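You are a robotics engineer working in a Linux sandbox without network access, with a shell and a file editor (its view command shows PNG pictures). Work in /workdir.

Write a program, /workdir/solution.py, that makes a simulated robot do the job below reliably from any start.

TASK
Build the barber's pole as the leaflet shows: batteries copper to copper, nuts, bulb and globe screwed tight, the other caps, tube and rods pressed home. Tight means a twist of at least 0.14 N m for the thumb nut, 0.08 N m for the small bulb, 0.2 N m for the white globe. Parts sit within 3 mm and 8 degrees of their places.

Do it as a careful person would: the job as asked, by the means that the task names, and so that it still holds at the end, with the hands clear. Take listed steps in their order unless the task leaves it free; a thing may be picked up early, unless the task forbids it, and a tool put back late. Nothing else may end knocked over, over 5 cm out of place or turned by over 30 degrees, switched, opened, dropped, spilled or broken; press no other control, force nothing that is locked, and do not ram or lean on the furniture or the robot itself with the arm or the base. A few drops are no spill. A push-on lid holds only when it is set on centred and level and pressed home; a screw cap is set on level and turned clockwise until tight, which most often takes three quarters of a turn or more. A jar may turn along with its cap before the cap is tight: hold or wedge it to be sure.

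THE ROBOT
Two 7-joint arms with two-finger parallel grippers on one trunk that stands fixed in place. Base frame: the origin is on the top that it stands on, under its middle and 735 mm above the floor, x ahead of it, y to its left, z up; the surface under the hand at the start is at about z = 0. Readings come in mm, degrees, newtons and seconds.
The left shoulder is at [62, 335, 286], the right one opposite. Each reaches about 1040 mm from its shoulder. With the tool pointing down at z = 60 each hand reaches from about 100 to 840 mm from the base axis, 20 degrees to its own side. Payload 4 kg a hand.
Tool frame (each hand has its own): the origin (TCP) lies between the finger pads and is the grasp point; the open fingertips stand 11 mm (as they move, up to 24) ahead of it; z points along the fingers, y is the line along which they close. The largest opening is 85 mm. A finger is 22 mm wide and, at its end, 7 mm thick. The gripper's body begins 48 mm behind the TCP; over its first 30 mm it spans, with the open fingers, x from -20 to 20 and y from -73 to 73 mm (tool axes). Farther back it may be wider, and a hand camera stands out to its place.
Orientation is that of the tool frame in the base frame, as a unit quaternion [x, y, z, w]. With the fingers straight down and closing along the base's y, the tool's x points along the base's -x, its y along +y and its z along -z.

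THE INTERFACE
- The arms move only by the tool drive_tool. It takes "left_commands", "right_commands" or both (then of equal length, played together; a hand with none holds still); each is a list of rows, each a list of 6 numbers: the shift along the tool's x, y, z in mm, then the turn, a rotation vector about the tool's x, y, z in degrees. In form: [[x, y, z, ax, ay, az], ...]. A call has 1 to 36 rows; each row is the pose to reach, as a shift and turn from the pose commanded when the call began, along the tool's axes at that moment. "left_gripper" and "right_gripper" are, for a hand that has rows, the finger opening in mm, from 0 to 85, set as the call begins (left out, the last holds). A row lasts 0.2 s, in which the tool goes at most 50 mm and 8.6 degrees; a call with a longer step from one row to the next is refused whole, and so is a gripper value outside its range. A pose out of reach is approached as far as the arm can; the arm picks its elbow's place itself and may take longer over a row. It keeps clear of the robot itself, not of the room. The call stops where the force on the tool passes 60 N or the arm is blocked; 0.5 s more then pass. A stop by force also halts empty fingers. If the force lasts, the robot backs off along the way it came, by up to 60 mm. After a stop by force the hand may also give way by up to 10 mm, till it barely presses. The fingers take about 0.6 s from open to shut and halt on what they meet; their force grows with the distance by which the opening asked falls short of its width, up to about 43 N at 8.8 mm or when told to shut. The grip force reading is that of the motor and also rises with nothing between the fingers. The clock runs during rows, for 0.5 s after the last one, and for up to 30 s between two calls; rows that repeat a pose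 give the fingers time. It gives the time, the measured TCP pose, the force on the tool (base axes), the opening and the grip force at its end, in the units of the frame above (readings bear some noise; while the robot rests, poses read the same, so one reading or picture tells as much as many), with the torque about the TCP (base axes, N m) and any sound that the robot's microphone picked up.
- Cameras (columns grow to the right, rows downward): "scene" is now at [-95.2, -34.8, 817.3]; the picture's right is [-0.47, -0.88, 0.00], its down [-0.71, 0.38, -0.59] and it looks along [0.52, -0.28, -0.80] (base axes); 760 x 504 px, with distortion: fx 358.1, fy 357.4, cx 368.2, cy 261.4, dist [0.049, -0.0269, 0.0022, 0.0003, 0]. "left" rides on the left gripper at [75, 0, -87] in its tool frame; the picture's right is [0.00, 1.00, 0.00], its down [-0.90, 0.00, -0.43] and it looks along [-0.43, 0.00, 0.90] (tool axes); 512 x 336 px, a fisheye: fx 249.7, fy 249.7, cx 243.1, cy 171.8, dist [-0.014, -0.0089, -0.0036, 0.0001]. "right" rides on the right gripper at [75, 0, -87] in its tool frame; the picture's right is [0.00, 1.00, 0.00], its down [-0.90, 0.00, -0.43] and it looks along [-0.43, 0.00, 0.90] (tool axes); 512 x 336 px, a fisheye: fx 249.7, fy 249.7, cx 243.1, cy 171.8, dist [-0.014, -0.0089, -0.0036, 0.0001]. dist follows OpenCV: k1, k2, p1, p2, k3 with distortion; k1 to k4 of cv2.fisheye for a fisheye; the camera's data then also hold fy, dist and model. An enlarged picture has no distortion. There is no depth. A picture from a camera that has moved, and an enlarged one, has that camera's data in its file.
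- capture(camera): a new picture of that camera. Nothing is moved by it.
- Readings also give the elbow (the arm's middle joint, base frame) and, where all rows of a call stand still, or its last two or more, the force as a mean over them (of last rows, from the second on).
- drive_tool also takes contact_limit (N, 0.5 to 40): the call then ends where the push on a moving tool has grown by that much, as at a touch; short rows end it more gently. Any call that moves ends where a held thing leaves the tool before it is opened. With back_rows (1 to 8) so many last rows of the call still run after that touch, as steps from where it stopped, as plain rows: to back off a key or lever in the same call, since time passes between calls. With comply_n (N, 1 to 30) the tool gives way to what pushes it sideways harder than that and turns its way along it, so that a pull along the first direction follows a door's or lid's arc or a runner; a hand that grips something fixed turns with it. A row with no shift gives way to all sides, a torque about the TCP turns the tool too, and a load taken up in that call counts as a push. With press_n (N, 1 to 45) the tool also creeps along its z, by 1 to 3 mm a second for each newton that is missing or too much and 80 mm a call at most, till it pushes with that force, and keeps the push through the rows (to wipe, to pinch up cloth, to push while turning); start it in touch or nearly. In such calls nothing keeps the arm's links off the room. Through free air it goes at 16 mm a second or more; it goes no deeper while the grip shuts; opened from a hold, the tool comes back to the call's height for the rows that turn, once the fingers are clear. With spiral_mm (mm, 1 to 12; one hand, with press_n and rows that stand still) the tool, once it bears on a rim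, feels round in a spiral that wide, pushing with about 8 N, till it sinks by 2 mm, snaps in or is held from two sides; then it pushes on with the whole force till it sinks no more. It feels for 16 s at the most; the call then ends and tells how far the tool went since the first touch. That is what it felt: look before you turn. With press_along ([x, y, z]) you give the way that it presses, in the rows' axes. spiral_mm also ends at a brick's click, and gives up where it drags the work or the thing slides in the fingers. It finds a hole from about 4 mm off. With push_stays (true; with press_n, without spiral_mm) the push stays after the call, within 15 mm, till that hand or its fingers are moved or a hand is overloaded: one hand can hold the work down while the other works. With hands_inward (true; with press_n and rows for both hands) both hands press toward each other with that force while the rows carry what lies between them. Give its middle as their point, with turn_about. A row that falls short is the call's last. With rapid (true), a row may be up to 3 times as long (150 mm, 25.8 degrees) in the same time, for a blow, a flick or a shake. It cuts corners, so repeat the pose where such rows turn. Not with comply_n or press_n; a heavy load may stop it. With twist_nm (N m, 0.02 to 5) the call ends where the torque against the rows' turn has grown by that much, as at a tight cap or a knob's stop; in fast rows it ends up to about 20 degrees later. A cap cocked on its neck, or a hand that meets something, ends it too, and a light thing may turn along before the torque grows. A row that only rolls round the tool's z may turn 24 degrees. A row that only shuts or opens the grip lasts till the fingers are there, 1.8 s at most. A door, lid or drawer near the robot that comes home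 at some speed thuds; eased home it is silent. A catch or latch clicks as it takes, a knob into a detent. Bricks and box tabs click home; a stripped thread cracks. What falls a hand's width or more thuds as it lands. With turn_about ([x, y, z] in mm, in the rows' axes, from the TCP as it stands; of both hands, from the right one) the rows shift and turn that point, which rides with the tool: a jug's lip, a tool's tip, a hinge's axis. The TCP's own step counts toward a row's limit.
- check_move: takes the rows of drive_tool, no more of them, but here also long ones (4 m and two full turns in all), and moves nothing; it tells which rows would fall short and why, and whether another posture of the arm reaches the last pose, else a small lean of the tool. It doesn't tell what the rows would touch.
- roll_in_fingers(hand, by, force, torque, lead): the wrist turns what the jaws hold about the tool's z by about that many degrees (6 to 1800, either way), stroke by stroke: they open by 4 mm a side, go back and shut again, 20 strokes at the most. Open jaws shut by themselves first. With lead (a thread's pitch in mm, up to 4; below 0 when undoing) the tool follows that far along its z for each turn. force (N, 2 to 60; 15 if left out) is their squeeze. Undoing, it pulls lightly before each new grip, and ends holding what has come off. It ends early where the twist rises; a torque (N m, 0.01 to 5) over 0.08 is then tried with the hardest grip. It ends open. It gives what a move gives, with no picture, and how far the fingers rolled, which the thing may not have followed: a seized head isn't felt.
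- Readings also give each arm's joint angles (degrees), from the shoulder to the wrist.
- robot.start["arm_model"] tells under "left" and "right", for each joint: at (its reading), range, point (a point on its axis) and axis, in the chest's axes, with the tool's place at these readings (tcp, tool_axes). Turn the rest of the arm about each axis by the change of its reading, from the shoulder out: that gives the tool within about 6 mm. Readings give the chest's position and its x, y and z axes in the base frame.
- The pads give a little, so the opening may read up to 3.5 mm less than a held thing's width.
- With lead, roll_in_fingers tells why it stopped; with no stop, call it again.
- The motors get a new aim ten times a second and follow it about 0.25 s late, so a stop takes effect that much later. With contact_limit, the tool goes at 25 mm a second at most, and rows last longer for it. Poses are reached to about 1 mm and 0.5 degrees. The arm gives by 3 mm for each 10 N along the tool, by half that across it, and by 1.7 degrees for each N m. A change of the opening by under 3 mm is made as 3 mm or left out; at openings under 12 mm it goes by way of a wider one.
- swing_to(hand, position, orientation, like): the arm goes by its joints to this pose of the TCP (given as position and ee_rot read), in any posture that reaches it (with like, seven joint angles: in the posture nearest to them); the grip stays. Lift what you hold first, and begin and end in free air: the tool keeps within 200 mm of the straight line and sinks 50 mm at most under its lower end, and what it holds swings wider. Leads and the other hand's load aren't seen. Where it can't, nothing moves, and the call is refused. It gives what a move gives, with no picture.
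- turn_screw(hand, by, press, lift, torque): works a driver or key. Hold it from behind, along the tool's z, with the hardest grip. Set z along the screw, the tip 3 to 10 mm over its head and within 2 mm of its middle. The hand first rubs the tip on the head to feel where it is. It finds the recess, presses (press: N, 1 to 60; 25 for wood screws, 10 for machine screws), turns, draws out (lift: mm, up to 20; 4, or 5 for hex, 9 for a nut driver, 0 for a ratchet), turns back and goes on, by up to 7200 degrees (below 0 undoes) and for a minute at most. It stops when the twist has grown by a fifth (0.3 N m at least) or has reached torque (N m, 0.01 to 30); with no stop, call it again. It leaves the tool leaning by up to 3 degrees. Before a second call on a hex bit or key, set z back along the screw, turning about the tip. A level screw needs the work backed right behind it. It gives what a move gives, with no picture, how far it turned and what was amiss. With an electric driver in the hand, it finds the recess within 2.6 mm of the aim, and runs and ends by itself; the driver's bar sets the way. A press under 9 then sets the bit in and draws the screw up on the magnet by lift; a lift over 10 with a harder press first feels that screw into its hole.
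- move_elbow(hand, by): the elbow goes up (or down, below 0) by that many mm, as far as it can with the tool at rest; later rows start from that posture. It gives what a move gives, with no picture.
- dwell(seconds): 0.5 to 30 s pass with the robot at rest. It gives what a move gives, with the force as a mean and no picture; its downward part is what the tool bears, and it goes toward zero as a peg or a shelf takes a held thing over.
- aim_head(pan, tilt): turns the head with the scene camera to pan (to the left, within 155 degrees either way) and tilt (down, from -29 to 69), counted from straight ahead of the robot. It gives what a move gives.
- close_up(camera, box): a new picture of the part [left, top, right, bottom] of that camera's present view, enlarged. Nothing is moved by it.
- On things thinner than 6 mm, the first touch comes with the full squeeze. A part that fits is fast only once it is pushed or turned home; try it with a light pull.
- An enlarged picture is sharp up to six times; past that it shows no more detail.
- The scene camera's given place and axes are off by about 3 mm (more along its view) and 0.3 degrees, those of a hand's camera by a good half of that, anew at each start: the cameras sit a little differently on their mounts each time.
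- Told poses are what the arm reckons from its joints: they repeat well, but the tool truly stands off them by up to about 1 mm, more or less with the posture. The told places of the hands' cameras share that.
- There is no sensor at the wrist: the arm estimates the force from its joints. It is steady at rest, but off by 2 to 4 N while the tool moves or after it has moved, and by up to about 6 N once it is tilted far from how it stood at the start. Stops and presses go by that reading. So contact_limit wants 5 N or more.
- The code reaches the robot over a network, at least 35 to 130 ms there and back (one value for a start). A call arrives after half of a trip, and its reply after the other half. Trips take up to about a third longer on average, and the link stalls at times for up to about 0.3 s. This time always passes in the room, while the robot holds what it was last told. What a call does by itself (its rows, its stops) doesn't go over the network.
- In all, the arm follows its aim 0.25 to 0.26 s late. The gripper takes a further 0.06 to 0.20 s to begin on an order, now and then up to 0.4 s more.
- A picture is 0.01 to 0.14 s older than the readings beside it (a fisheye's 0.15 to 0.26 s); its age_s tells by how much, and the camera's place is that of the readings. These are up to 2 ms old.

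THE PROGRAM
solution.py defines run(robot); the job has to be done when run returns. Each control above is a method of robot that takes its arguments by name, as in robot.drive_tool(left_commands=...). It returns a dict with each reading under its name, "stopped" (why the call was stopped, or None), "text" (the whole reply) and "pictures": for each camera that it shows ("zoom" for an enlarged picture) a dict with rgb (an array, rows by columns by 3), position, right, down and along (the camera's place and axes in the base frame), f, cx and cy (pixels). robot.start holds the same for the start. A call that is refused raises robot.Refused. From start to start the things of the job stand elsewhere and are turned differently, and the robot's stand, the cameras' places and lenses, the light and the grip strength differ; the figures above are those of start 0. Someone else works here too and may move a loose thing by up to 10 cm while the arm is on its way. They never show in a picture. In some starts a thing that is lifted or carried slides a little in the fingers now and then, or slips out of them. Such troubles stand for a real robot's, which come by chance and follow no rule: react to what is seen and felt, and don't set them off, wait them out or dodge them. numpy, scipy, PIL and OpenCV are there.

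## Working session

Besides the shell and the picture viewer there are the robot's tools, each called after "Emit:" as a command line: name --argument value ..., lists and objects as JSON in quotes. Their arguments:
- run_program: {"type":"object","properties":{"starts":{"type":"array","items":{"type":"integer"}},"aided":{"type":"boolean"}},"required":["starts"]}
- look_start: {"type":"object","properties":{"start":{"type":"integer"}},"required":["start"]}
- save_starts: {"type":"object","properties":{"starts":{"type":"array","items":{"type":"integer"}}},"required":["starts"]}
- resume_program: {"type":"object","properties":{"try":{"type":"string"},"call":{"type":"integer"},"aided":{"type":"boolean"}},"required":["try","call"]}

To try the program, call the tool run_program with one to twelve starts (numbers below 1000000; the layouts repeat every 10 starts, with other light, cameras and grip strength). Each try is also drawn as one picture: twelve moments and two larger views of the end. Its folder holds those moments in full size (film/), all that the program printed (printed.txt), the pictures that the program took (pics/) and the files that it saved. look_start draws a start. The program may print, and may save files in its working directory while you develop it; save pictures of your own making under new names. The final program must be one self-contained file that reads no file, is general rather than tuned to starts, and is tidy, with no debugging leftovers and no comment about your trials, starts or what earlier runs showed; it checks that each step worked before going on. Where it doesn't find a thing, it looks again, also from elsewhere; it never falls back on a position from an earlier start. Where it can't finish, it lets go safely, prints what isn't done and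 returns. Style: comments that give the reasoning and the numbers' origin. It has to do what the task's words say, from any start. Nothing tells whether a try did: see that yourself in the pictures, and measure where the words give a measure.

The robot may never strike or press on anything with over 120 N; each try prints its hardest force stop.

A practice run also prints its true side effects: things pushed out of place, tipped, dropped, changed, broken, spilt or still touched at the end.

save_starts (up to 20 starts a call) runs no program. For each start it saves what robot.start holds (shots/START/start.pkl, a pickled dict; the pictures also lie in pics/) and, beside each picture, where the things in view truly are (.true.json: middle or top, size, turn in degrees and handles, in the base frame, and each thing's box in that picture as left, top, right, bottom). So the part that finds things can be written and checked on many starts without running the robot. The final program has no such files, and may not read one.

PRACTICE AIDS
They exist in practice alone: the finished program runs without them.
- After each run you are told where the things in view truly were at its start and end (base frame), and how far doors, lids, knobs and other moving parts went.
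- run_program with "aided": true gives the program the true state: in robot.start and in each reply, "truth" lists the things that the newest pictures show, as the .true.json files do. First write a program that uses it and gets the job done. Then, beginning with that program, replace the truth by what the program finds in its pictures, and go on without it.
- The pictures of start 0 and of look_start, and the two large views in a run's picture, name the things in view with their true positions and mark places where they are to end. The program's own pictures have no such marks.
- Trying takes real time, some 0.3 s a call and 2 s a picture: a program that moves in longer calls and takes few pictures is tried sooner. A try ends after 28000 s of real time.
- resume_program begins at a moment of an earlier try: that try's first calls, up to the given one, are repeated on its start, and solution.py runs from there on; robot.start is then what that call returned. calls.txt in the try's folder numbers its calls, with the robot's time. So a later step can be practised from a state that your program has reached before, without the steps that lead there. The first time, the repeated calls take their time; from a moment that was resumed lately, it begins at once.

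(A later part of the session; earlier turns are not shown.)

```bash
cd /workdir; wc -l src/*.py; cat src/a_base.py src/b_arm.py
```

```text
    63 src/a_base.py
   255 src/b_arm.py
   124 src/c_shapes.py
   206 src/d_parts.py
   299 src/e_vision.py
    32 src/f_eyes.py
   180 src/g_room.py
   252 src/h_find.py
   213 src/i_take.py
   346 src/j_build.py
    14 src/z_run.py
  1984 total
"""Builds the barber's pole from its kit with the right arm.

Lengths are mm, angles degrees, forces N.  A pose is a 4 x 4 matrix in the base frame.
Every part has its own frame: the origin under its middle, z up as it stands on the table.
"""
import contextlib
import copy
import itertools
import math

import cv2
import numpy as np
from scipy.optimize import least_squares
from scipy.spatial.transform import Rotation


class Trouble(Exception):
    """A step did not work out."""


# ----------------------------------------------------------------------------- poses

def shift(x=0.0, y=0.0, z=0.0):
    T = np.eye(4)
    T[:3, 3] = x, y, z
    return T


def turn(x=0.0, y=0.0, z=0.0):
    """A pose that only turns, by this rotation vector."""
    T = np.eye(4)
    T[:3, :3] = Rotation.from_rotvec([x, y, z], degrees=True).as_matrix()
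    return T


def upright(x, y, z=0.0, yaw=0.0):
    return shift(x, y, z) @ turn(z=yaw)


def carry(T, points):
    return np.asarray(points, float) @ T[:3, :3].T + T[:3, 3]


def rotvec(T):
    return Rotation.from_matrix(T[:3, :3]).as_rotvec(degrees=True)


def yaw_of(T):
    return math.degrees(math.atan2(T[1, 0], T[0, 0]))


def wrap(angle, period=360.0):
    return (angle + period / 2) % period - period / 2


def apart(A, B):
    """Distance between two poses, seen from above."""
    return float(np.linalg.norm(A[:2, 3] - B[:2, 3]))


inv = np.linalg.inv
DOWN = turn(y=180)      # fingers straight down, the hand camera looking along the base's x


# ----------------------------------------------------------------------------- the arm

SHOULDER = np.array([62.0, -335.0, 286.0])
WRIST_BACK = 310.0      # TCP to the wrist's bend, from arm_model
ARM_SPAN = 735.0        # upper arm and forearm, from arm_model
CAMERA_PITCH = 25.5     # the hand camera looks inward by asin(0.43)
CAMERA = shift(75, 0, -87) @ turn(y=-CAMERA_PITCH) @ turn(z=90)     # its axes: right, down, along


def bearing(T):
    """Direction from the shoulder to the wrist of a tool pose."""
    wrist = carry(T, [0, 0, -WRIST_BACK]) - SHOULDER
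    return math.degrees(math.atan2(wrist[1], wrist[0]))


def tilt_and_yaw(T):
    """Splits a tool pose into a level rotation vector that leans it, and its yaw."""
    axis = np.cross([0, 0, -1.0], T[:3, 2])
    sine = np.linalg.norm(axis)
    tilt = axis / max(sine, 1e-9) * math.degrees(math.atan2(sine, -T[2, 2]))
    return tilt, yaw_of(turn(*-tilt) @ T @ DOWN)


def level(T):
    """The tool's pose without its lean."""
    return upright(*T[:3, 3], tilt_and_yaw(T)[1]) @ DOWN


def wrist_roll(T):
    """About what the last joint reads at this pose: with the elbow up it is the yaw counted
    from the arm's bearing, less 170 degrees."""
    return wrap(tilt_and_yaw(T)[1] - bearing(T) - 170)


def forearm(T):
    """The forearm's direction with the elbow up.  It is 314 mm long, the upper arm 421 mm, and it
    dips under the line to the wrist by the angle of their triangle."""
    to_wrist = carry(T, [0, 0, -WRIST_BACK]) - SHOULDER
    span = np.linalg.norm(to_wrist)
    slope = math.asin(to_wrist[2] / span) - math.acos((span ** 2 + 314 ** 2 - 421 ** 2) / (2 * span * 314))
    return np.r_[to_wrist[:2] / np.linalg.norm(to_wrist[:2]) * math.cos(slope), math.sin(slope)]


def reachable(T, spare=1.0):
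    """Whether the arm takes this pose with its elbow up and its joints off their ends.  Poses to
    work at keep the whole spare; poses on the way may use it up."""
    to_wrist = carry(T, [0, 0, -WRIST_BACK]) - SHOULDER
    span = np.linalg.norm(to_wrist)
    if not 230 + 15 * spare < span < ARM_SPAN - 4 - 10 * spare or abs(wrist_roll(T)) > 160 - 15 * spare:
        return False
    along = forearm(T)
    if (to_wrist - 314 * along)[:2] @ to_wrist[:2] < (70 * spare - 115) * np.linalg.norm(to_wrist[:2]):
        return False        # the elbow, toward the wall
    return math.degrees(math.acos(along @ T[:3, 2])) < 115 - 5 * spare     # the wrist bends 117 at most


def limber(T, spare):
    """As reachable, for poses that lean far over: there the wrist must not be near straight, nor
    bent upward, and the last joint's angle is reckoned in full."""
    if not reachable(T, spare):
        return False
    along = forearm(T)
    x, y, z = along @ T[:3, :3]
    return T[2, 2] < -0.95 or (z < 0.93 - 0.03 * spare and (T[:3, 2] - z * along)[2] < 0.2 - 0.1 * spare
                               and abs(wrap(math.degrees(math.atan2(y, x)) + 10)) < 155 - 15 * spare)


def tip_reach(opening):
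    """How far the fingertips stand ahead of the TCP: they swing on links of 57 mm."""
    return math.sqrt(57.15 ** 2 - (opening / 2 - 4.9) ** 2) - 32.0


def line(start, goal, step):
    """Poses from start to goal, gentle at both ends.  The yaw goes the way round that the
    last joint allows."""
    tilt0, yaw0 = tilt_and_yaw(start)
    tilt1, yaw1 = tilt_and_yaw(goal)
    about = wrist_roll(goal) - wrist_roll(start) + bearing(goal) - bearing(start)
    swing = about + wrap(yaw1 - yaw0 - about)
    way = goal[:3, 3] - start[:3, 3]
    rows = max(np.linalg.norm(way) / step, math.hypot(swing, np.linalg.norm(tilt1 - tilt0)) / 8)
    speeds = np.ones(1 if rows < 0.3 else math.ceil(rows + 1))
    speeds[[0, -1]] = 0.5
    return [shift(*(start[:3, 3] + s * way)) @ turn(*(tilt0 + s * (tilt1 - tilt0)))
            @ turn(z=yaw0 + s * swing) @ DOWN for s in np.cumsum(speeds) / speeds.sum()]


def rows_from(start, poses):
    return [np.r_[T[:3, 3], rotvec(T)].tolist() for T in inv(start) @ np.array(poses)]


def camera_at(point, yaw, lean=0.0):
    """The tool pose that puts the hand camera at this point."""
    tool = turn(z=yaw) @ DOWN @ turn(y=lean)
    return shift(*(point - (tool @ CAMERA)[:3, 3])) @ tool


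class Arm:
    """The right arm, moved by poses in the base frame."""

    def __init__(self, robot):
        self.robot = robot
        self.now = robot.start
        self.aim = self.pose        # the pose last commanded, from which rows count
        self.loose = 0              # push fits that have popped out and not snapped in again

    def call(self, name, **arguments):
        try:
            self.now = getattr(self.robot, name)(**arguments)
        except self.robot.Refused as refusal:
            raise Trouble(f"the robot refused a move: {refusal}")
        self.aim = self.pose
        heard = str(self.now.get("heard"))
        self.loose = max(self.loose + heard.count("pop") - heard.count("snap"), 0)
        if 'pop' in heard or 'crack' in heard or 'thud' in heard: log('   HEARD', heard, '#%d' % self.robot.n)
        return self.now["stopped"]

    def pose_of(self, hand):
        T = shift(*self.now[hand + "_position"])
        T[:3, :3] = Rotation.from_quat(self.now[hand + "_ee_rot"]).as_matrix()
        return T

    @property
    def pose(self):
        return self.pose_of("right")

    @property
    def opening(self):
        return self.now["right_grip_width"]

    @property
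    def force(self):
        return np.array(self.now["right_contact_force"])

    def play(self, poses, grip=None, **options):
        """One call through these poses.  Returns why it was stopped, or None."""
        if grip is not None:
            options["right_gripper"] = float(np.clip(grip, 0, 85))
        stopped = self.call("drive_tool", right_commands=rows_from(self.aim, poses), **options)
        if not stopped and "press_n" not in options and "comply_n" not in options:
            # The arm ends 0.3 mm off its aim at random, and the aim that rows add up to drifts
            # as much: the middle of the two is the best guess.
            off = inv(poses[-1]) @ self.pose
            if np.linalg.norm(off[:3, 3]) < 3:
                self.aim = poses[-1] @ shift(*off[:3, 3] / 2) @ turn(*rotvec(off) / 2)
        return stopped

    def go(self, *goals, step=45.0, grip=None, settle=False, **options):
        """Straight lines through the goals.  Returns why it was stopped, or None.  A picture needs
        the arm settled: it is 0.25 s old, and the arm then still stood up to 1.6 mm off."""
        poses, at = [], self.aim
        for goal in goals:
            poses += line(at, goal, step)
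            at = goal
        poses += [at] * 3 * settle
        while poses:
            back = inv(self.aim)
            count = len(list(itertools.takewhile(
                lambda T: np.linalg.norm(rotvec(back @ T)) < 165, poses[:36])))
            stopped = self.play(poses[:count], grip=grip, **options)
            if stopped:
                return stopped
            poses, grip = poses[count:], None
            if poses:       # the arm has stopped a little off the line: rejoin it
                poses = line(self.aim, poses[0], step) + poses[1:]
        return None

    def roll(self, angle, grip=None, pitch=0.0, **options):
        """Turns about the tool's axis, clockwise as seen from above, following a thread of this pitch.
        The last joint does 14 degrees a row; if asked for more, the whole arm swings round."""
        angles = np.linspace(0, angle, math.ceil(abs(angle) / 13) + 1)[1:].tolist()
        if grip is not None:
            angles, options["right_gripper"] = [0] * 3 + angles, grip       # time for the fingers
        return self.call("drive_tool", right_commands=[[0, 0, pitch * a / 360, 0, 0, a] for a in angles + [angle] * 2], **options)

    def nudge(self, angle, **options):
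        """A small turn about the tool's axis.  Returns the twist then read, which scatters by 0.06 N m."""
        self.call("drive_tool", right_commands=[[0, 0, 0, 0, 0, angle]], **options)
        return self.now["right_ft_torque"][2]

    def pushing(self, force):
        """The options for a push straight down.  The arm gives outward by 0.05 mm for each newton,
        an eighth of what it gives upward, so the push is aimed that much toward the shoulder."""
        inward = (SHOULDER - self.aim[:3, 3])[:2]
        way = np.r_[0.12 * inward / np.linalg.norm(inward), -1]
        return {"press_n": force, "press_along": (way @ self.aim[:3, :3]).tolist()}

    def lift_elbow(self):
        """The arm lets its elbow drift, and a wall stands close behind the shoulder."""
        wrist, elbow = carry(self.pose, [0, 0, -WRIST_BACK]) - SHOULDER, self.now["right_elbow"] - SHOULDER
        if abs(np.cross(wrist, elbow)[2]) > 60 * np.linalg.norm(wrist[:2]):
            self.call("move_elbow", hand="right", by=300)
            jl(self, 'lifted')

    def swing(self, goal):
        """Goes by the joints to this pose, into the elbow-up posture that all planning assumes."""
        like = [bearing(goal), 15, 0, 72, 0, 70, wrist_roll(goal)]
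        return self.call("swing_to", hand="right", position=goal[:3, 3].tolist(), like=like,
                         orientation=Rotation.from_matrix(goal[:3, :3]).as_quat().tolist())

    def fingers(self, opening):
        self.play([self.aim], grip=opening)
        return self.opening



class LeftArm:
    """The left arm only steadies the pole.  Its hand lies level, one finger over the other, and its
    station is the wrist's bearing and reach from the shoulder, its height, and the fingers' heading."""

    SHOULDER = SHOULDER * [1, -1, 0]
    PARKED = np.array([55.0, 350, 250, 55])

    def __init__(self, arm):
        self.arm, self.station = arm, self.PARKED

    def pose_at(self, station):
        azimuth, reach, z, heading = station
        wrist = self.SHOULDER + carry(turn(z=azimuth), [reach, 0, z])
        return upright(*wrist, heading) @ shift(x=WRIST_BACK) @ turn(y=90) @ turn(z=90)

    def station_at(self, point, heading, short):
        """The station that has the TCP this far short of the point."""
        x, y, z = point - carry(turn(z=heading), [WRIST_BACK + short, 0, 0]) - self.SHOULDER
        return np.array([math.degrees(math.atan2(y, x)), math.hypot(x, y), z, heading])

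    def play(self, poses, **options):
        return self.arm.call("drive_tool", left_commands=rows_from(self.arm.pose_of("left"), poses), **options)

    def set_out(self):
        """Goes straight across to its own side, with the last joint turned away from its end,
        and there takes up the level posture."""
        start, parked = self.arm.pose_of("left"), self.pose_at(self.PARKED)
        way = np.array([330, 720, 380]) - start[:3, 3]
        self.play([shift(*(s * way)) @ start @ turn(z=-70 * s) for s in np.linspace(0, 1, 25)[1:]])
        self.arm.call("swing_to", hand="left", position=parked[:3, 3].tolist(), like=[-55, 50, 0, 127, 0, -88, -90],
                      orientation=Rotation.from_matrix(parked[:3, :3]).as_quat().tolist())

    def go(self, goal, step=40.0, **options):
        """Sweeps round the shoulder to a station.  Returns why it was stopped, or None."""
        way = goal - self.station
        length = np.linalg.norm(way[1:3]) + math.radians(abs(way[0]) * 400 + abs(way[3]) * WRIST_BACK)
        shares = np.linspace(0, 1, math.ceil(length / step) + 2)[1:]
        for part in np.array_split(shares, math.ceil(len(shares) / 34)):
            poses = [self.pose_at(self.station + s * way) for s in part]
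            stopped = self.play(poses + poses[-1:], **options)
            if stopped:
                break
        self.station = self.station_at(self.arm.pose_of("left")[:3, 3], self.station[3] + part[-1] * way[3], 0)
        return stopped

    def fingers(self, opening):
        self.arm.call("drive_tool", left_commands=[[0] * 6], left_gripper=opening)
        return self.arm.now["left_grip_width"]
```

```bash
cd /workdir; cat src/c_shapes.py src/d_parts.py
```

```text
# ----------------------------------------------------------------------------- shapes

class Body:
    def moved(self, by):
        body = copy.copy(self)
        body.at, body.middle = by @ self.at, carry(by, self.middle)
        return body


class Lathe(Body):
    """A turned body.  The profile is a closed line of (radius, height) that runs out along
    the underside, up the outside and back in."""

    def __init__(self, profile, at=None):
        self.profile = np.array(profile, float)
        self.at = np.eye(4) if at is None else at
        self.low = self.profile[:, 1].min()
        self.middle = carry(self.at, [0, 0, self.profile[:, 1].mean()])
        cells = np.round((self.profile - [0, self.low]) * 8).astype(np.int32) + 1
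        self.section = cv2.fillPoly(np.zeros(cells.max(0)[::-1] + 2, np.uint8), [cells], 1)

    def inside(self, points):
        local = carry(inv(self.at), points)
        rows, columns = self.section.shape
        row = np.clip((local[..., 2] - self.low) * 8 + 1.5, 0, rows - 1).astype(int)
        column = np.minimum(np.hypot(local[..., 0], local[..., 1]) * 8 + 1.5, columns - 1).astype(int)
        return self.section[row, column] > 0

    def surface(self, spacing):
        """Points all over it."""
        rings = np.vstack([np.linspace(a, b, math.ceil(np.linalg.norm(b - a) / spacing), endpoint=False)
                           for a, b in zip(self.profile, np.roll(self.profile, -1, 0))])
        return carry(self.at, [(r * math.cos(a), r * math.sin(a), z) for r, z in rings
                               for a in np.linspace(0, 2 * np.pi, math.ceil(6.3 * r / spacing) + 3, endpoint=False)])

    def edges(self, eye, spacing):
        """Points and directions of its corners and of its outline as seen from the eye."""
        eye = carry(inv(self.at), eye)
        sides = np.roll(self.profile, -1, 0) - self.profile
        normals = sides[:, ::-1] * [1, -1] / np.linalg.norm(sides, axis=1)[:, None]
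        found = []
        for (r, z), side, normal, before in zip(self.profile, sides, normals, np.roll(normals, 1, 0)):
            if r > 0:
                angle = np.linspace(0, 2 * np.pi, int(np.clip(6.3 * r / spacing, 12, 90)), endpoint=False)
                c, s = np.cos(angle), np.sin(angle)
                sight = np.c_[eye[0] * c + eye[1] * s - r, np.full(len(c), eye[2] - z)]
                front, front_before = sight @ normal > 0, sight @ before > 0
                sharp = normal @ before < 0.87      # a bend under 30 degrees shows no line
                shown = (front != front_before) | (sharp & front)
                found.append(np.c_[r * c, r * s, z + 0 * c, -s, c, 0 * c][shown])
            lean = normal[0] * math.hypot(eye[0], eye[1])
            grazing = (normal[0] * r - normal[1] * (eye[2] - z)) / lean if lean > 1e-6 else 2
            if abs(grazing) < 1:
                count = int(np.clip(np.linalg.norm(side) / spacing, 1, 30))
                along = [r, z] + np.outer((np.arange(count) + 0.5) / count, side)
                for sign in (-1, 1):
                    angle = math.atan2(eye[1], eye[0]) + sign * math.acos(grazing)
                    lift = np.array([[math.cos(angle), math.sin(angle), 0], [0, 0, 1]])
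                    found.append(np.c_[along @ lift, np.tile(side @ lift, (count, 1))])
        found = np.vstack(found)
        return carry(self.at, found[:, :3]), found[:, 3:] @ self.at[:3, :3].T


class Block(Body):
    """A box, given by two opposite corners."""

    def __init__(self, low, high, at=None):
        self.corners = np.array([low, high], float)
        self.at = np.eye(4) if at is None else at
        self.middle = carry(self.at, self.corners.mean(axis=0))

    def inside(self, points):
        local = carry(inv(self.at), points)
        return np.all((local > self.corners[0]) & (local < self.corners[1]), axis=-1)

    def surface(self, spacing):
        ticks = [np.linspace(low, high, math.ceil((high - low) / spacing) + 1) for low, high in self.corners.T]
        return carry(self.at, list(itertools.product(*ticks)))

    def edges(self, eye, spacing):
        eye = carry(inv(self.at), eye)
        front = [eye < self.corners[0], eye > self.corners[1]]
        found = [np.zeros((0, 6))]
        for axis, i, j in itertools.product(range(3), (0, 1), (0, 1)):
            a, b = (axis + 1) % 3, (axis + 2) % 3
            low, high = self.corners[:, axis]
            if front[i][a] or front[j][b]:
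                count = int(np.clip((high - low) / spacing, 1, 30))
                edge = np.zeros((count, 6))
                edge[:, axis] = low + (high - low) * (np.arange(count) + 1) / (count + 1)
                edge[:, a], edge[:, b], edge[:, 3 + axis] = self.corners[i, a], self.corners[j, b], 1
                found.append(edge)
        found = np.vstack(found)
        return carry(self.at, found[:, :3]), found[:, 3:] @ self.at[:3, :3].T


def post(radius, low, high, x=0.0, y=0.0, bore=0.0):
    return Lathe([(bore, low), (radius, low), (radius, high), (bore, high)], shift(x, y))


def hidden(points, eye, bodies):
    """Which points lie behind one of the bodies.  The first 1.5 mm of a ray are left out, as
    it sets out from a surface; its steps grow, since only near things are thin."""
    toward = eye - points
    toward /= np.linalg.norm(toward, axis=1)[:, None]
    rays = points[:, None] + toward[:, None] * np.geomspace(1.5, 120, 40)[:, None]
    behind = np.zeros(len(points), bool)
    for body in bodies:
        behind |= body.inside(rays).any(axis=1)
    return behind


def seen_edges(bodies, eye, spacing, screens=()):
    """The edges of the bodies that neither they nor the screens hide from the eye."""
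    points, directions = map(np.vstack, zip(*(body.edges(eye, spacing) for body in bodies)))
    directions /= np.linalg.norm(directions, axis=1)[:, None]
    # Set out from just beside the edge, on either side: an outline is hidden on one side only.
    beside = np.cross(directions, eye - points)
    beside *= 0.3 / (np.linalg.norm(beside, axis=1)[:, None] + 1e-9)
    everything = list(bodies) + list(screens)
    shown = ~(hidden(points + beside, eye, everything) & hidden(points - beside, eye, everything))
    return points[shown], directions[shown]


# ----------------------------------------------------------------------------- the kit
# Shapes were measured in enlarged pictures of the parts, to about 0.3 mm.

def band(inner, outer, z):
    """Points that cover a ring."""
    return np.array([(r * math.cos(a), r * math.sin(a), z) for r in np.linspace(inner, outer, 3)
                     for a in np.linspace(0, 2 * np.pi, 20, endpoint=False)])


def strip(x0, x1, y0, y1, z):
    return np.array([(x, y, z) for x in np.linspace(x0, x1, 8) for y in np.linspace(y0, y1, 4)])


class Part:
    """bodies: its shape, the main body first.  level: the height of its plainest outline from
    above.  patches: its colours.  period: the turn after which it looks the same (0: any).
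    rest: how high it stands over the table as laid out, in the wooden rack given."""

    def __init__(self, name, bodies, level, patches, period=0, rest=0.0, rack=None, is_round=True):
        self.name, self.bodies, self.level, self.patches = name, bodies, level, patches
        self.period, self.rest, self.round = period, rest, is_round
        self.rack = rack.surface(9) - [0, 0, rest] if rack else np.zeros((0, 3))
        self.kind, self.tilt, self.lie = self, 0.0, np.eye(4)
        points, directions = seen_edges(bodies[:1] if is_round else bodies, np.array([0, 0, 2000.0]), 1.5)
        near = (abs(points[:, 2] - level) < 14) & (abs(directions[:, 2]) < 0.5)
        self.outline = points[near], directions[near]
        self.radius = np.hypot(*points[:, :2].T).max()
        self.cloud = np.vstack([body.surface(9) for body in bodies])
        self.box = self.cloud.min(axis=0), self.cloud.max(axis=0)
        self.height = self.box[1][2]
        self.top = bodies           # what shows of it in the fingers
        self.room = 22 if self.height > 100 else 14     # left under it: a long part can slide that far and stay held
        rolls = len(bodies) == 1 and isinstance(bodies[0], Lathe) and not is_round
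        self.slopes = ["ay"] if rolls else ["ax", "ay"] if self.height < 100 else []    # how it may lean on something


class Toppled(Part):
    """A part of that kind as it lies after a fall: spun about its axis, then tilted over toward x.
    Its frame is on the table, under the point of its axis that is middle from its bottom.  width:
    its width there.  grip: where on its axis it is taken to be stood up, if not there.  ribbed:
    it shows lines along its axis, which tell its heading better than its squat outline."""

    def __init__(self, kind, tilt, middle, width, colour, spin=0, grip=None, period=360, ribbed=False):
        lie = turn(y=tilt) @ turn(z=spin) @ shift(z=-middle)
        cloud = carry(lie, kind.cloud)
        axis, top = -cloud[:, 2].min(), np.ptp(cloud[:, 2])
        lie = shift(z=axis) @ lie
        if tilt == 180:
            level, period, patch = top, 0, band(0.28 * width, 0.4 * width, top)
        else:
            level, patch = axis, strip(0.6 * cloud[:, 0].min(), 0.6 * cloud[:, 0].max(), -width / 4, width / 4, axis + 0.4 * width)
        super().__init__(kind.name, [body.moved(lie) for body in kind.bodies], level, [(colour, patch)], period, is_round=not period)
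        self.kind, self.tilt, self.lie, self.width = kind, tilt, lie, width
        self.axis, self.grip = axis, carry(lie, [0, 0, grip or middle])
        self.reverse = shift(x=self.box[0][0] + self.box[1][0]) @ turn(z=180)       # end for end
        if ribbed:
            self.outline = np.vstack([self.outline[0], patch]), np.vstack([self.outline[1], np.tile([1, 0, 0], (len(patch), 1))])


STUD_X, BAY_Y, SOCKET_XY, PIN_Y, SLOT_Y = 64.0, 42.0, 32.5, 64.0, -64.0
FLOOR_Z, DECK_Z = 12.0, 32.7        # the tops of the foot's plate and of the cover
CORNERS = [(x * SOCKET_XY, y * SOCKET_XY) for x, y in ((1, 1), (-1, 1), (-1, -1), (1, -1))]

FOOT = Part("iron foot", [Lathe([(0, 0), (88, 0), (88, 10), (86, FLOOR_Z), (0, FLOOR_Z)])]
            + [Lathe([(0, 12), (7, 12), (7, 42), (3, 42), (3, 57.5), (2, 59), (0, 59)], shift(x)) for x in (-STUD_X, STUD_X)]
            + [Block((x - 1.3, y - 7, 12), (x + 1.3, y + 7, 29.5)) for x in (-27, 27) for y in (-BAY_Y, BAY_Y)],
            12, [("dark", band(20, 80, 12))], period=180)
COVER = Part("red cover", [Lathe([(5.6, 30), (85, 0), (85, 28), (84, 31), (81, DECK_Z), (26, DECK_Z), (26, 46),
                                  (23, 46), (23, DECK_Z), (5.6, DECK_Z)])]
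             + [post(8.3, DECK_Z, 42, x, y, bore=5.2) for x, y in CORNERS]
             + [post(3.8, DECK_Z - 0.1, DECK_Z + 0.1, x) for x in (-STUD_X, STUD_X)] + [post(2.1, DECK_Z, 42, 0, PIN_Y)]
             + [Block((-21.5, SLOT_Y + y - 1.3, DECK_Z), (21.5, SLOT_Y + y + 1.3, 42)) for y in (-4.3, 4.3)],
             DECK_Z, [("red", band(56, 78, DECK_Z))], period=360)
BATTERY = Part("battery", [Lathe([(0, -25), (12, -25), (12.9, -24), (12.9, 8.5), (13, 8.5), (13, 22.5), (12, 23.5), (3, 23.5), (3, 25), (0, 25)], shift(z=13) @ turn(y=90))], 13,
               [("blue", strip(-20, 4, -9, 9, 20)), ("copper", strip(12, 21, -9, 9, 20))], period=360,
               rest=6, rack=Block((-34, -23, 0), (34, 23, 9)), is_round=False)
MOTOR = Part("motor", [Lathe([(0, 12), (16.5, 12), (16.5, 21.5), (16, 22), (5, 22), (5, 24), (3, 24), (3, 46.5), (2, 48), (0, 48)]),
                       Block((-19.8, -16.8, 0.6), (19.8, 16.8, 11.4))],
             22, [("grey", band(7, 14, 22))], period=180)
NUT = Part("thumb nut", [post(10.5, 0, 14, bore=3.4)], 14, [("brass gleam", band(5.5, 8.5, 14)), ("hole", band(0, 0.8, 14))])
KNOB = Part("switch cap", [Lathe([(0, 0), (9.5, 0), (9.5, 15), (8.6, 16), (0, 16)])], 15, [("dark", band(0, 7, 16)), ("wood", band(17, 19, 0))])
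DISC = Part("drive disc", [Lathe([(0, 0), (21.5, 0), (21.5, 4), (18.6, 4), (18.6, 8), (16.6, 10), (8, 10), (8, 29), (7.3, 30), (0, 30)])], 4,
            [("dark", band(3, 16, 12))])
DRUM = Part("striped drum", [post(21.2, 0, 140, bore=19)], 140, [("white", band(19.7, 20.3, 140))])
TUBE = Part("clear tube", [post(29.4, 0, 160, bore=26.7)], 160, [("glass", band(27.8, 28.7, 160))])
ROD = Part("guard rod", [Lathe([(0, 0), (5, 0), (5, 160), (3.5, 160), (3.5, 169), (1.5, 172), (0, 172)])], 160,
           [("steel", band(1, 4, 163)), ("wood", band(10, 13, 160))], rest=6, rack=post(45, 0, 32))
ROD.top = [Lathe([(0, 150), (5, 150), *ROD.bodies[0].profile[2:]])]
TUBE.top = [post(29.4, 110, 160, bore=26.7)]        # lower down, its wall bends the view
PLATE = Part("blue top plate", [Lathe([(0, 0), (26.5, 0), (26.5, 7), (56, 7), (56, 10.5), (55, 12), (25.5, 12), (25.5, 23.5), (18.3, 23.5), (18.3, 32.3),
                                       (13.5, 32.3), (13.5, 12), (0, 12)])]
             + [post(4.3, 11.9, 12.1, x, y) for x, y in CORNERS], 12, [("blue", band(32, 52, 12))], period=90)
HOLDER = Part("lamp holder", [Lathe([(0, 0), (13, 0), (13, 20.7), (12.8, 21), (13, 21.3), (13, 32), (12.4, 32.8), (7.1, 32.8), (7.1, 21.5), (0, 21.5)])],
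              32, [("white", band(8.5, 11.5, 33))])
BULB = Part("bulb", [Lathe([(0, 0), (3.7, 0), (6.5, 3), (6.5, 13.3), (7.5, 13.3), (11.5, 20.5), (11.5, 35), (10.3, 37.7), (4, 43.8), (0, 43.8)])], 33,
            [("yellow", band(1, 9, 40))], rest=3, rack=post(19, 0, 16))
GLOBE = Part("white globe", [Lathe([(0, 0), (22.7, 0)] + [(30.1 * math.cos(a), 31 + 30.1 * math.sin(a)) for a in np.radians(np.arange(-41, 86, 14))]
                                   + [(3, 61.1), (3, 67.5), (2.1, 69), (0, 69)])], 31, [("white", band(10, 22, 52))])
FINIAL = Part("brass finial", [Lathe([(0, 0), (7, 0), (7, 7.5), (5, 10.5), (8.9, 15), (8.9, 19.5), (1, 27.8), (0, 27.8)])], 19,
              [("brass", band(1, 7, 22))])
SIGN = Part("sign", [Block((-29.7, -2.5, 10), (29.7, 2.5, 40)), Block((-18, -2.4, 0), (18, 2.4, 10))], 40, [("white", strip(-26, 26, -0.8, 0.8, 40)), ("wood", band(38, 42, 20))],
            period=180, rest=5.5, rack=Block((-30, -20, 0), (30, 20, 16)), is_round=False)
SIGN.top = SIGN.bodies[:1]

KIT = {FOOT: 1, BATTERY: 2, MOTOR: 1, COVER: 1, NUT: 2, KNOB: 1, DISC: 1, DRUM: 1, TUBE: 1, ROD: 4,
       PLATE: 1, HOLDER: 1, BULB: 1, GLOBE: 1, FINIAL: 1, SIGN: 1}

# The ways in which parts come to rest.  The drum and the tube are stood up by their upper ends,
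# where their walls miss the palm.
TOPPLED = [
    Toppled(MOTOR, 90, 11, 39.6, "grey", spin=90), Toppled(MOTOR, 108, 11, 33.4, "grey"),
    Toppled(NUT, 90, 7, 20.7, "brass gleam", period=180, ribbed=True), Toppled(NUT, 180, 7, 20.7, "brass gleam"),
    Toppled(KNOB, 90, 8, 19.3, "dark", period=180, ribbed=True), Toppled(KNOB, 180, 8, 19.3, "dark"),
    Toppled(DISC, 118, 3, 43, "dark"),
    Toppled(DRUM, 90, 70, 42, "red white blue", grip=115, period=180),
    Toppled(TUBE, 90, 80, 58.8, "glass wood", grip=135, period=180), Toppled(TUBE, 180, 140, 58.8, "glass wood"),
    Toppled(ROD, 90, 84, 10, "steel"),
    Toppled(HOLDER, 90, 16, 26, "white"), Toppled(HOLDER, 180, 16, 26, "white"),
    Toppled(BULB, 90, 26, 23, "yellow"),
    Toppled(FINIAL, 83, 15, 17.8, "brass"),
    Toppled(SIGN, 90, 23, 60, "white", spin=90),
]
UPSIDE_DOWN = {part.kind: part for part in TOPPLED if part.tilt == 180}


class Hold:
    """How a part is taken.  tips: the height on the part down to which the fingertips go.
    width: the part's width there.  yaws: the tool's yaws on the part (None: any).  squeeze:
    by how much the fingers are told to shut past the width (None: all the way).  aside: how
    far from the middle of the pads it lies.  along: where on the part's x axis."""

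    def __init__(self, tips, width, yaws=None, squeeze=None, spare=14.0, aside=0.0, along=0.0):
        self.tips, self.width, self.yaws, self.squeeze, self.aside, self.along = tips, width, yaws, squeeze, aside, along
        self.shut = 0.0 if squeeze is None else width - squeeze
        self.open = width + spare


HOLDS = {
    BATTERY: Hold(5, 25.8, (0, 180), spare=10),         # the other battery lies 26 mm off
    MOTOR: Hold(13, 33, (90, 270)),                     # the fingers stay clear of the batteries
    COVER: Hold(DECK_Z + 2, 52, (0, 90, 180, 270)),     # by its ring, between the sockets
    NUT: Hold(2.5, 20.5),
    KNOB: Hold(3, 19.5),
    DISC: Hold(14, 16),                                 # the fingertips stay over the cover's ring
    DRUM: Hold(108, 42, squeeze=4),                     # card
    TUBE: Hold(128, 58.8),
    ROD: Hold(133, 10, spare=10, aside=-4),             # aside, as the fingers pass close by the tube
    PLATE: Hold(14, 51, (0, 90, 180, 270)),             # by its lower boss, between the rods' tips
    HOLDER: Hold(23, 26),                               # the rest of it goes into the plate
    BULB: Hold(19, 23),
    GLOBE: Hold(19, 60, spare=16),
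    FINIAL: Hold(7, 17.8),
    SIGN: Hold(20, 60, (90, 270), spare=12),
}
HOLDS.update({part: Hold(max(part.axis - 9, 1), part.width, None if part.round else (0, 180), HOLDS[part.kind].squeeze)
              for part in TOPPLED})


def holds_of(part):
    """The usual hold, and others for a part that has rolled up to something: a long one nearer
    to its ends, a short one end to end."""
    hold, (low, high) = HOLDS[part], (corner[0] for corner in part.box)
    if part.round or not (part.tilt or part is BATTERY):
        return [hold]
    if high - low > 100:
        return [hold] + [Hold(hold.tips, hold.width, hold.yaws, hold.squeeze, along=share * high) for share in (0.35, -0.35, 0.65, -0.65)]
    return [hold, Hold(hold.tips, high - low, (90, 270), spare=10, along=(low + high) / 2)]


class Seat:
    """Where a part goes: at place on its support.  rim: how high over its place it stands if it
    misses.  clear: how high it has to be brought in.  snaps: it is a push fit.  thread: its
    pitch, the turns that it takes, and the twist in N m to which it is tightened.  marks: what
    the place is found by, if not by the support's own shape."""

    def __init__(self, part, support, place, rim, clear=0.0, rests=0.0, snaps=False, thread=None, marks=None):
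        self.part, self.support, self.place, self.snaps, self.thread = part, support, place, snaps, thread
        self.rim, self.clear, self.marks = rim, max(rim, clear), marks
        self.on_top = support in (PLATE, HOLDER, GLOBE)
        self.feels = part in (BATTERY, MOTOR, COVER, NUT, KNOB, DISC)
        self.rests = rests or (thread[0] * thread[1] if thread else 1.0 if snaps else 0.0)


CAGE = [post(29.4, DECK_Z + 150, DECK_Z + 160, bore=26.7)] + [
    Lathe(ROD.bodies[0].profile, shift(x, y, DECK_Z)) for x, y in CORNERS]

# The leaflet's steps.  The bay at +y has its copper contact at +x, and so has a battery its copper end.
SEATS = [
    *(Seat(BATTERY, FOOT, turn(z=yaw) @ shift(0, BAY_Y, FLOOR_Z), 18) for yaw in (180, 0)),
    Seat(MOTOR, FOOT, shift(z=FLOOR_Z), 7),
    Seat(COVER, FOOT, shift(z=13.3), 17, clear=47, marks=FOOT.bodies[1:3]),
    *(Seat(NUT, FOOT, shift(x, 0, 46), 13, thread=(1.0, 6.05, 0.2), marks=[stud])
      for x, stud in zip((-STUD_X, STUD_X), FOOT.bodies[1:3])),
    Seat(KNOB, COVER, shift(0, PIN_Y, DECK_Z), 10, snaps=True, marks=COVER.bodies[7:8]),
    Seat(DISC, MOTOR, shift(z=39), 9, snaps=True, marks=MOTOR.bodies[:1]),
    Seat(DRUM, DISC, shift(z=4), 6, clear=26, marks=DISC.bodies),
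    Seat(TUBE, COVER, shift(z=DECK_Z), 14, clear=150, snaps=True),
    *(Seat(ROD, COVER, shift(x, y, DECK_Z), 10, snaps=True) for x, y in CORNERS),
    Seat(PLATE, COVER, shift(z=DECK_Z + 153), 12, clear=19, snaps=True, marks=CAGE),
    Seat(HOLDER, PLATE, shift(z=12), 21, rests=13, snaps=True),
    Seat(BULB, HOLDER, shift(z=20.5), 13, thread=(2.5, 3.0, 0.13), marks=HOLDER.bodies),
    Seat(GLOBE, PLATE, shift(z=24), 9, clear=55, thread=(3.0, 2.0, 0.28)),
    Seat(FINIAL, GLOBE, shift(z=61), 8, snaps=True, marks=GLOBE.bodies),
    Seat(SIGN, COVER, shift(0, SLOT_Y, DECK_Z), 10, marks=COVER.bodies[8:]),
]
```

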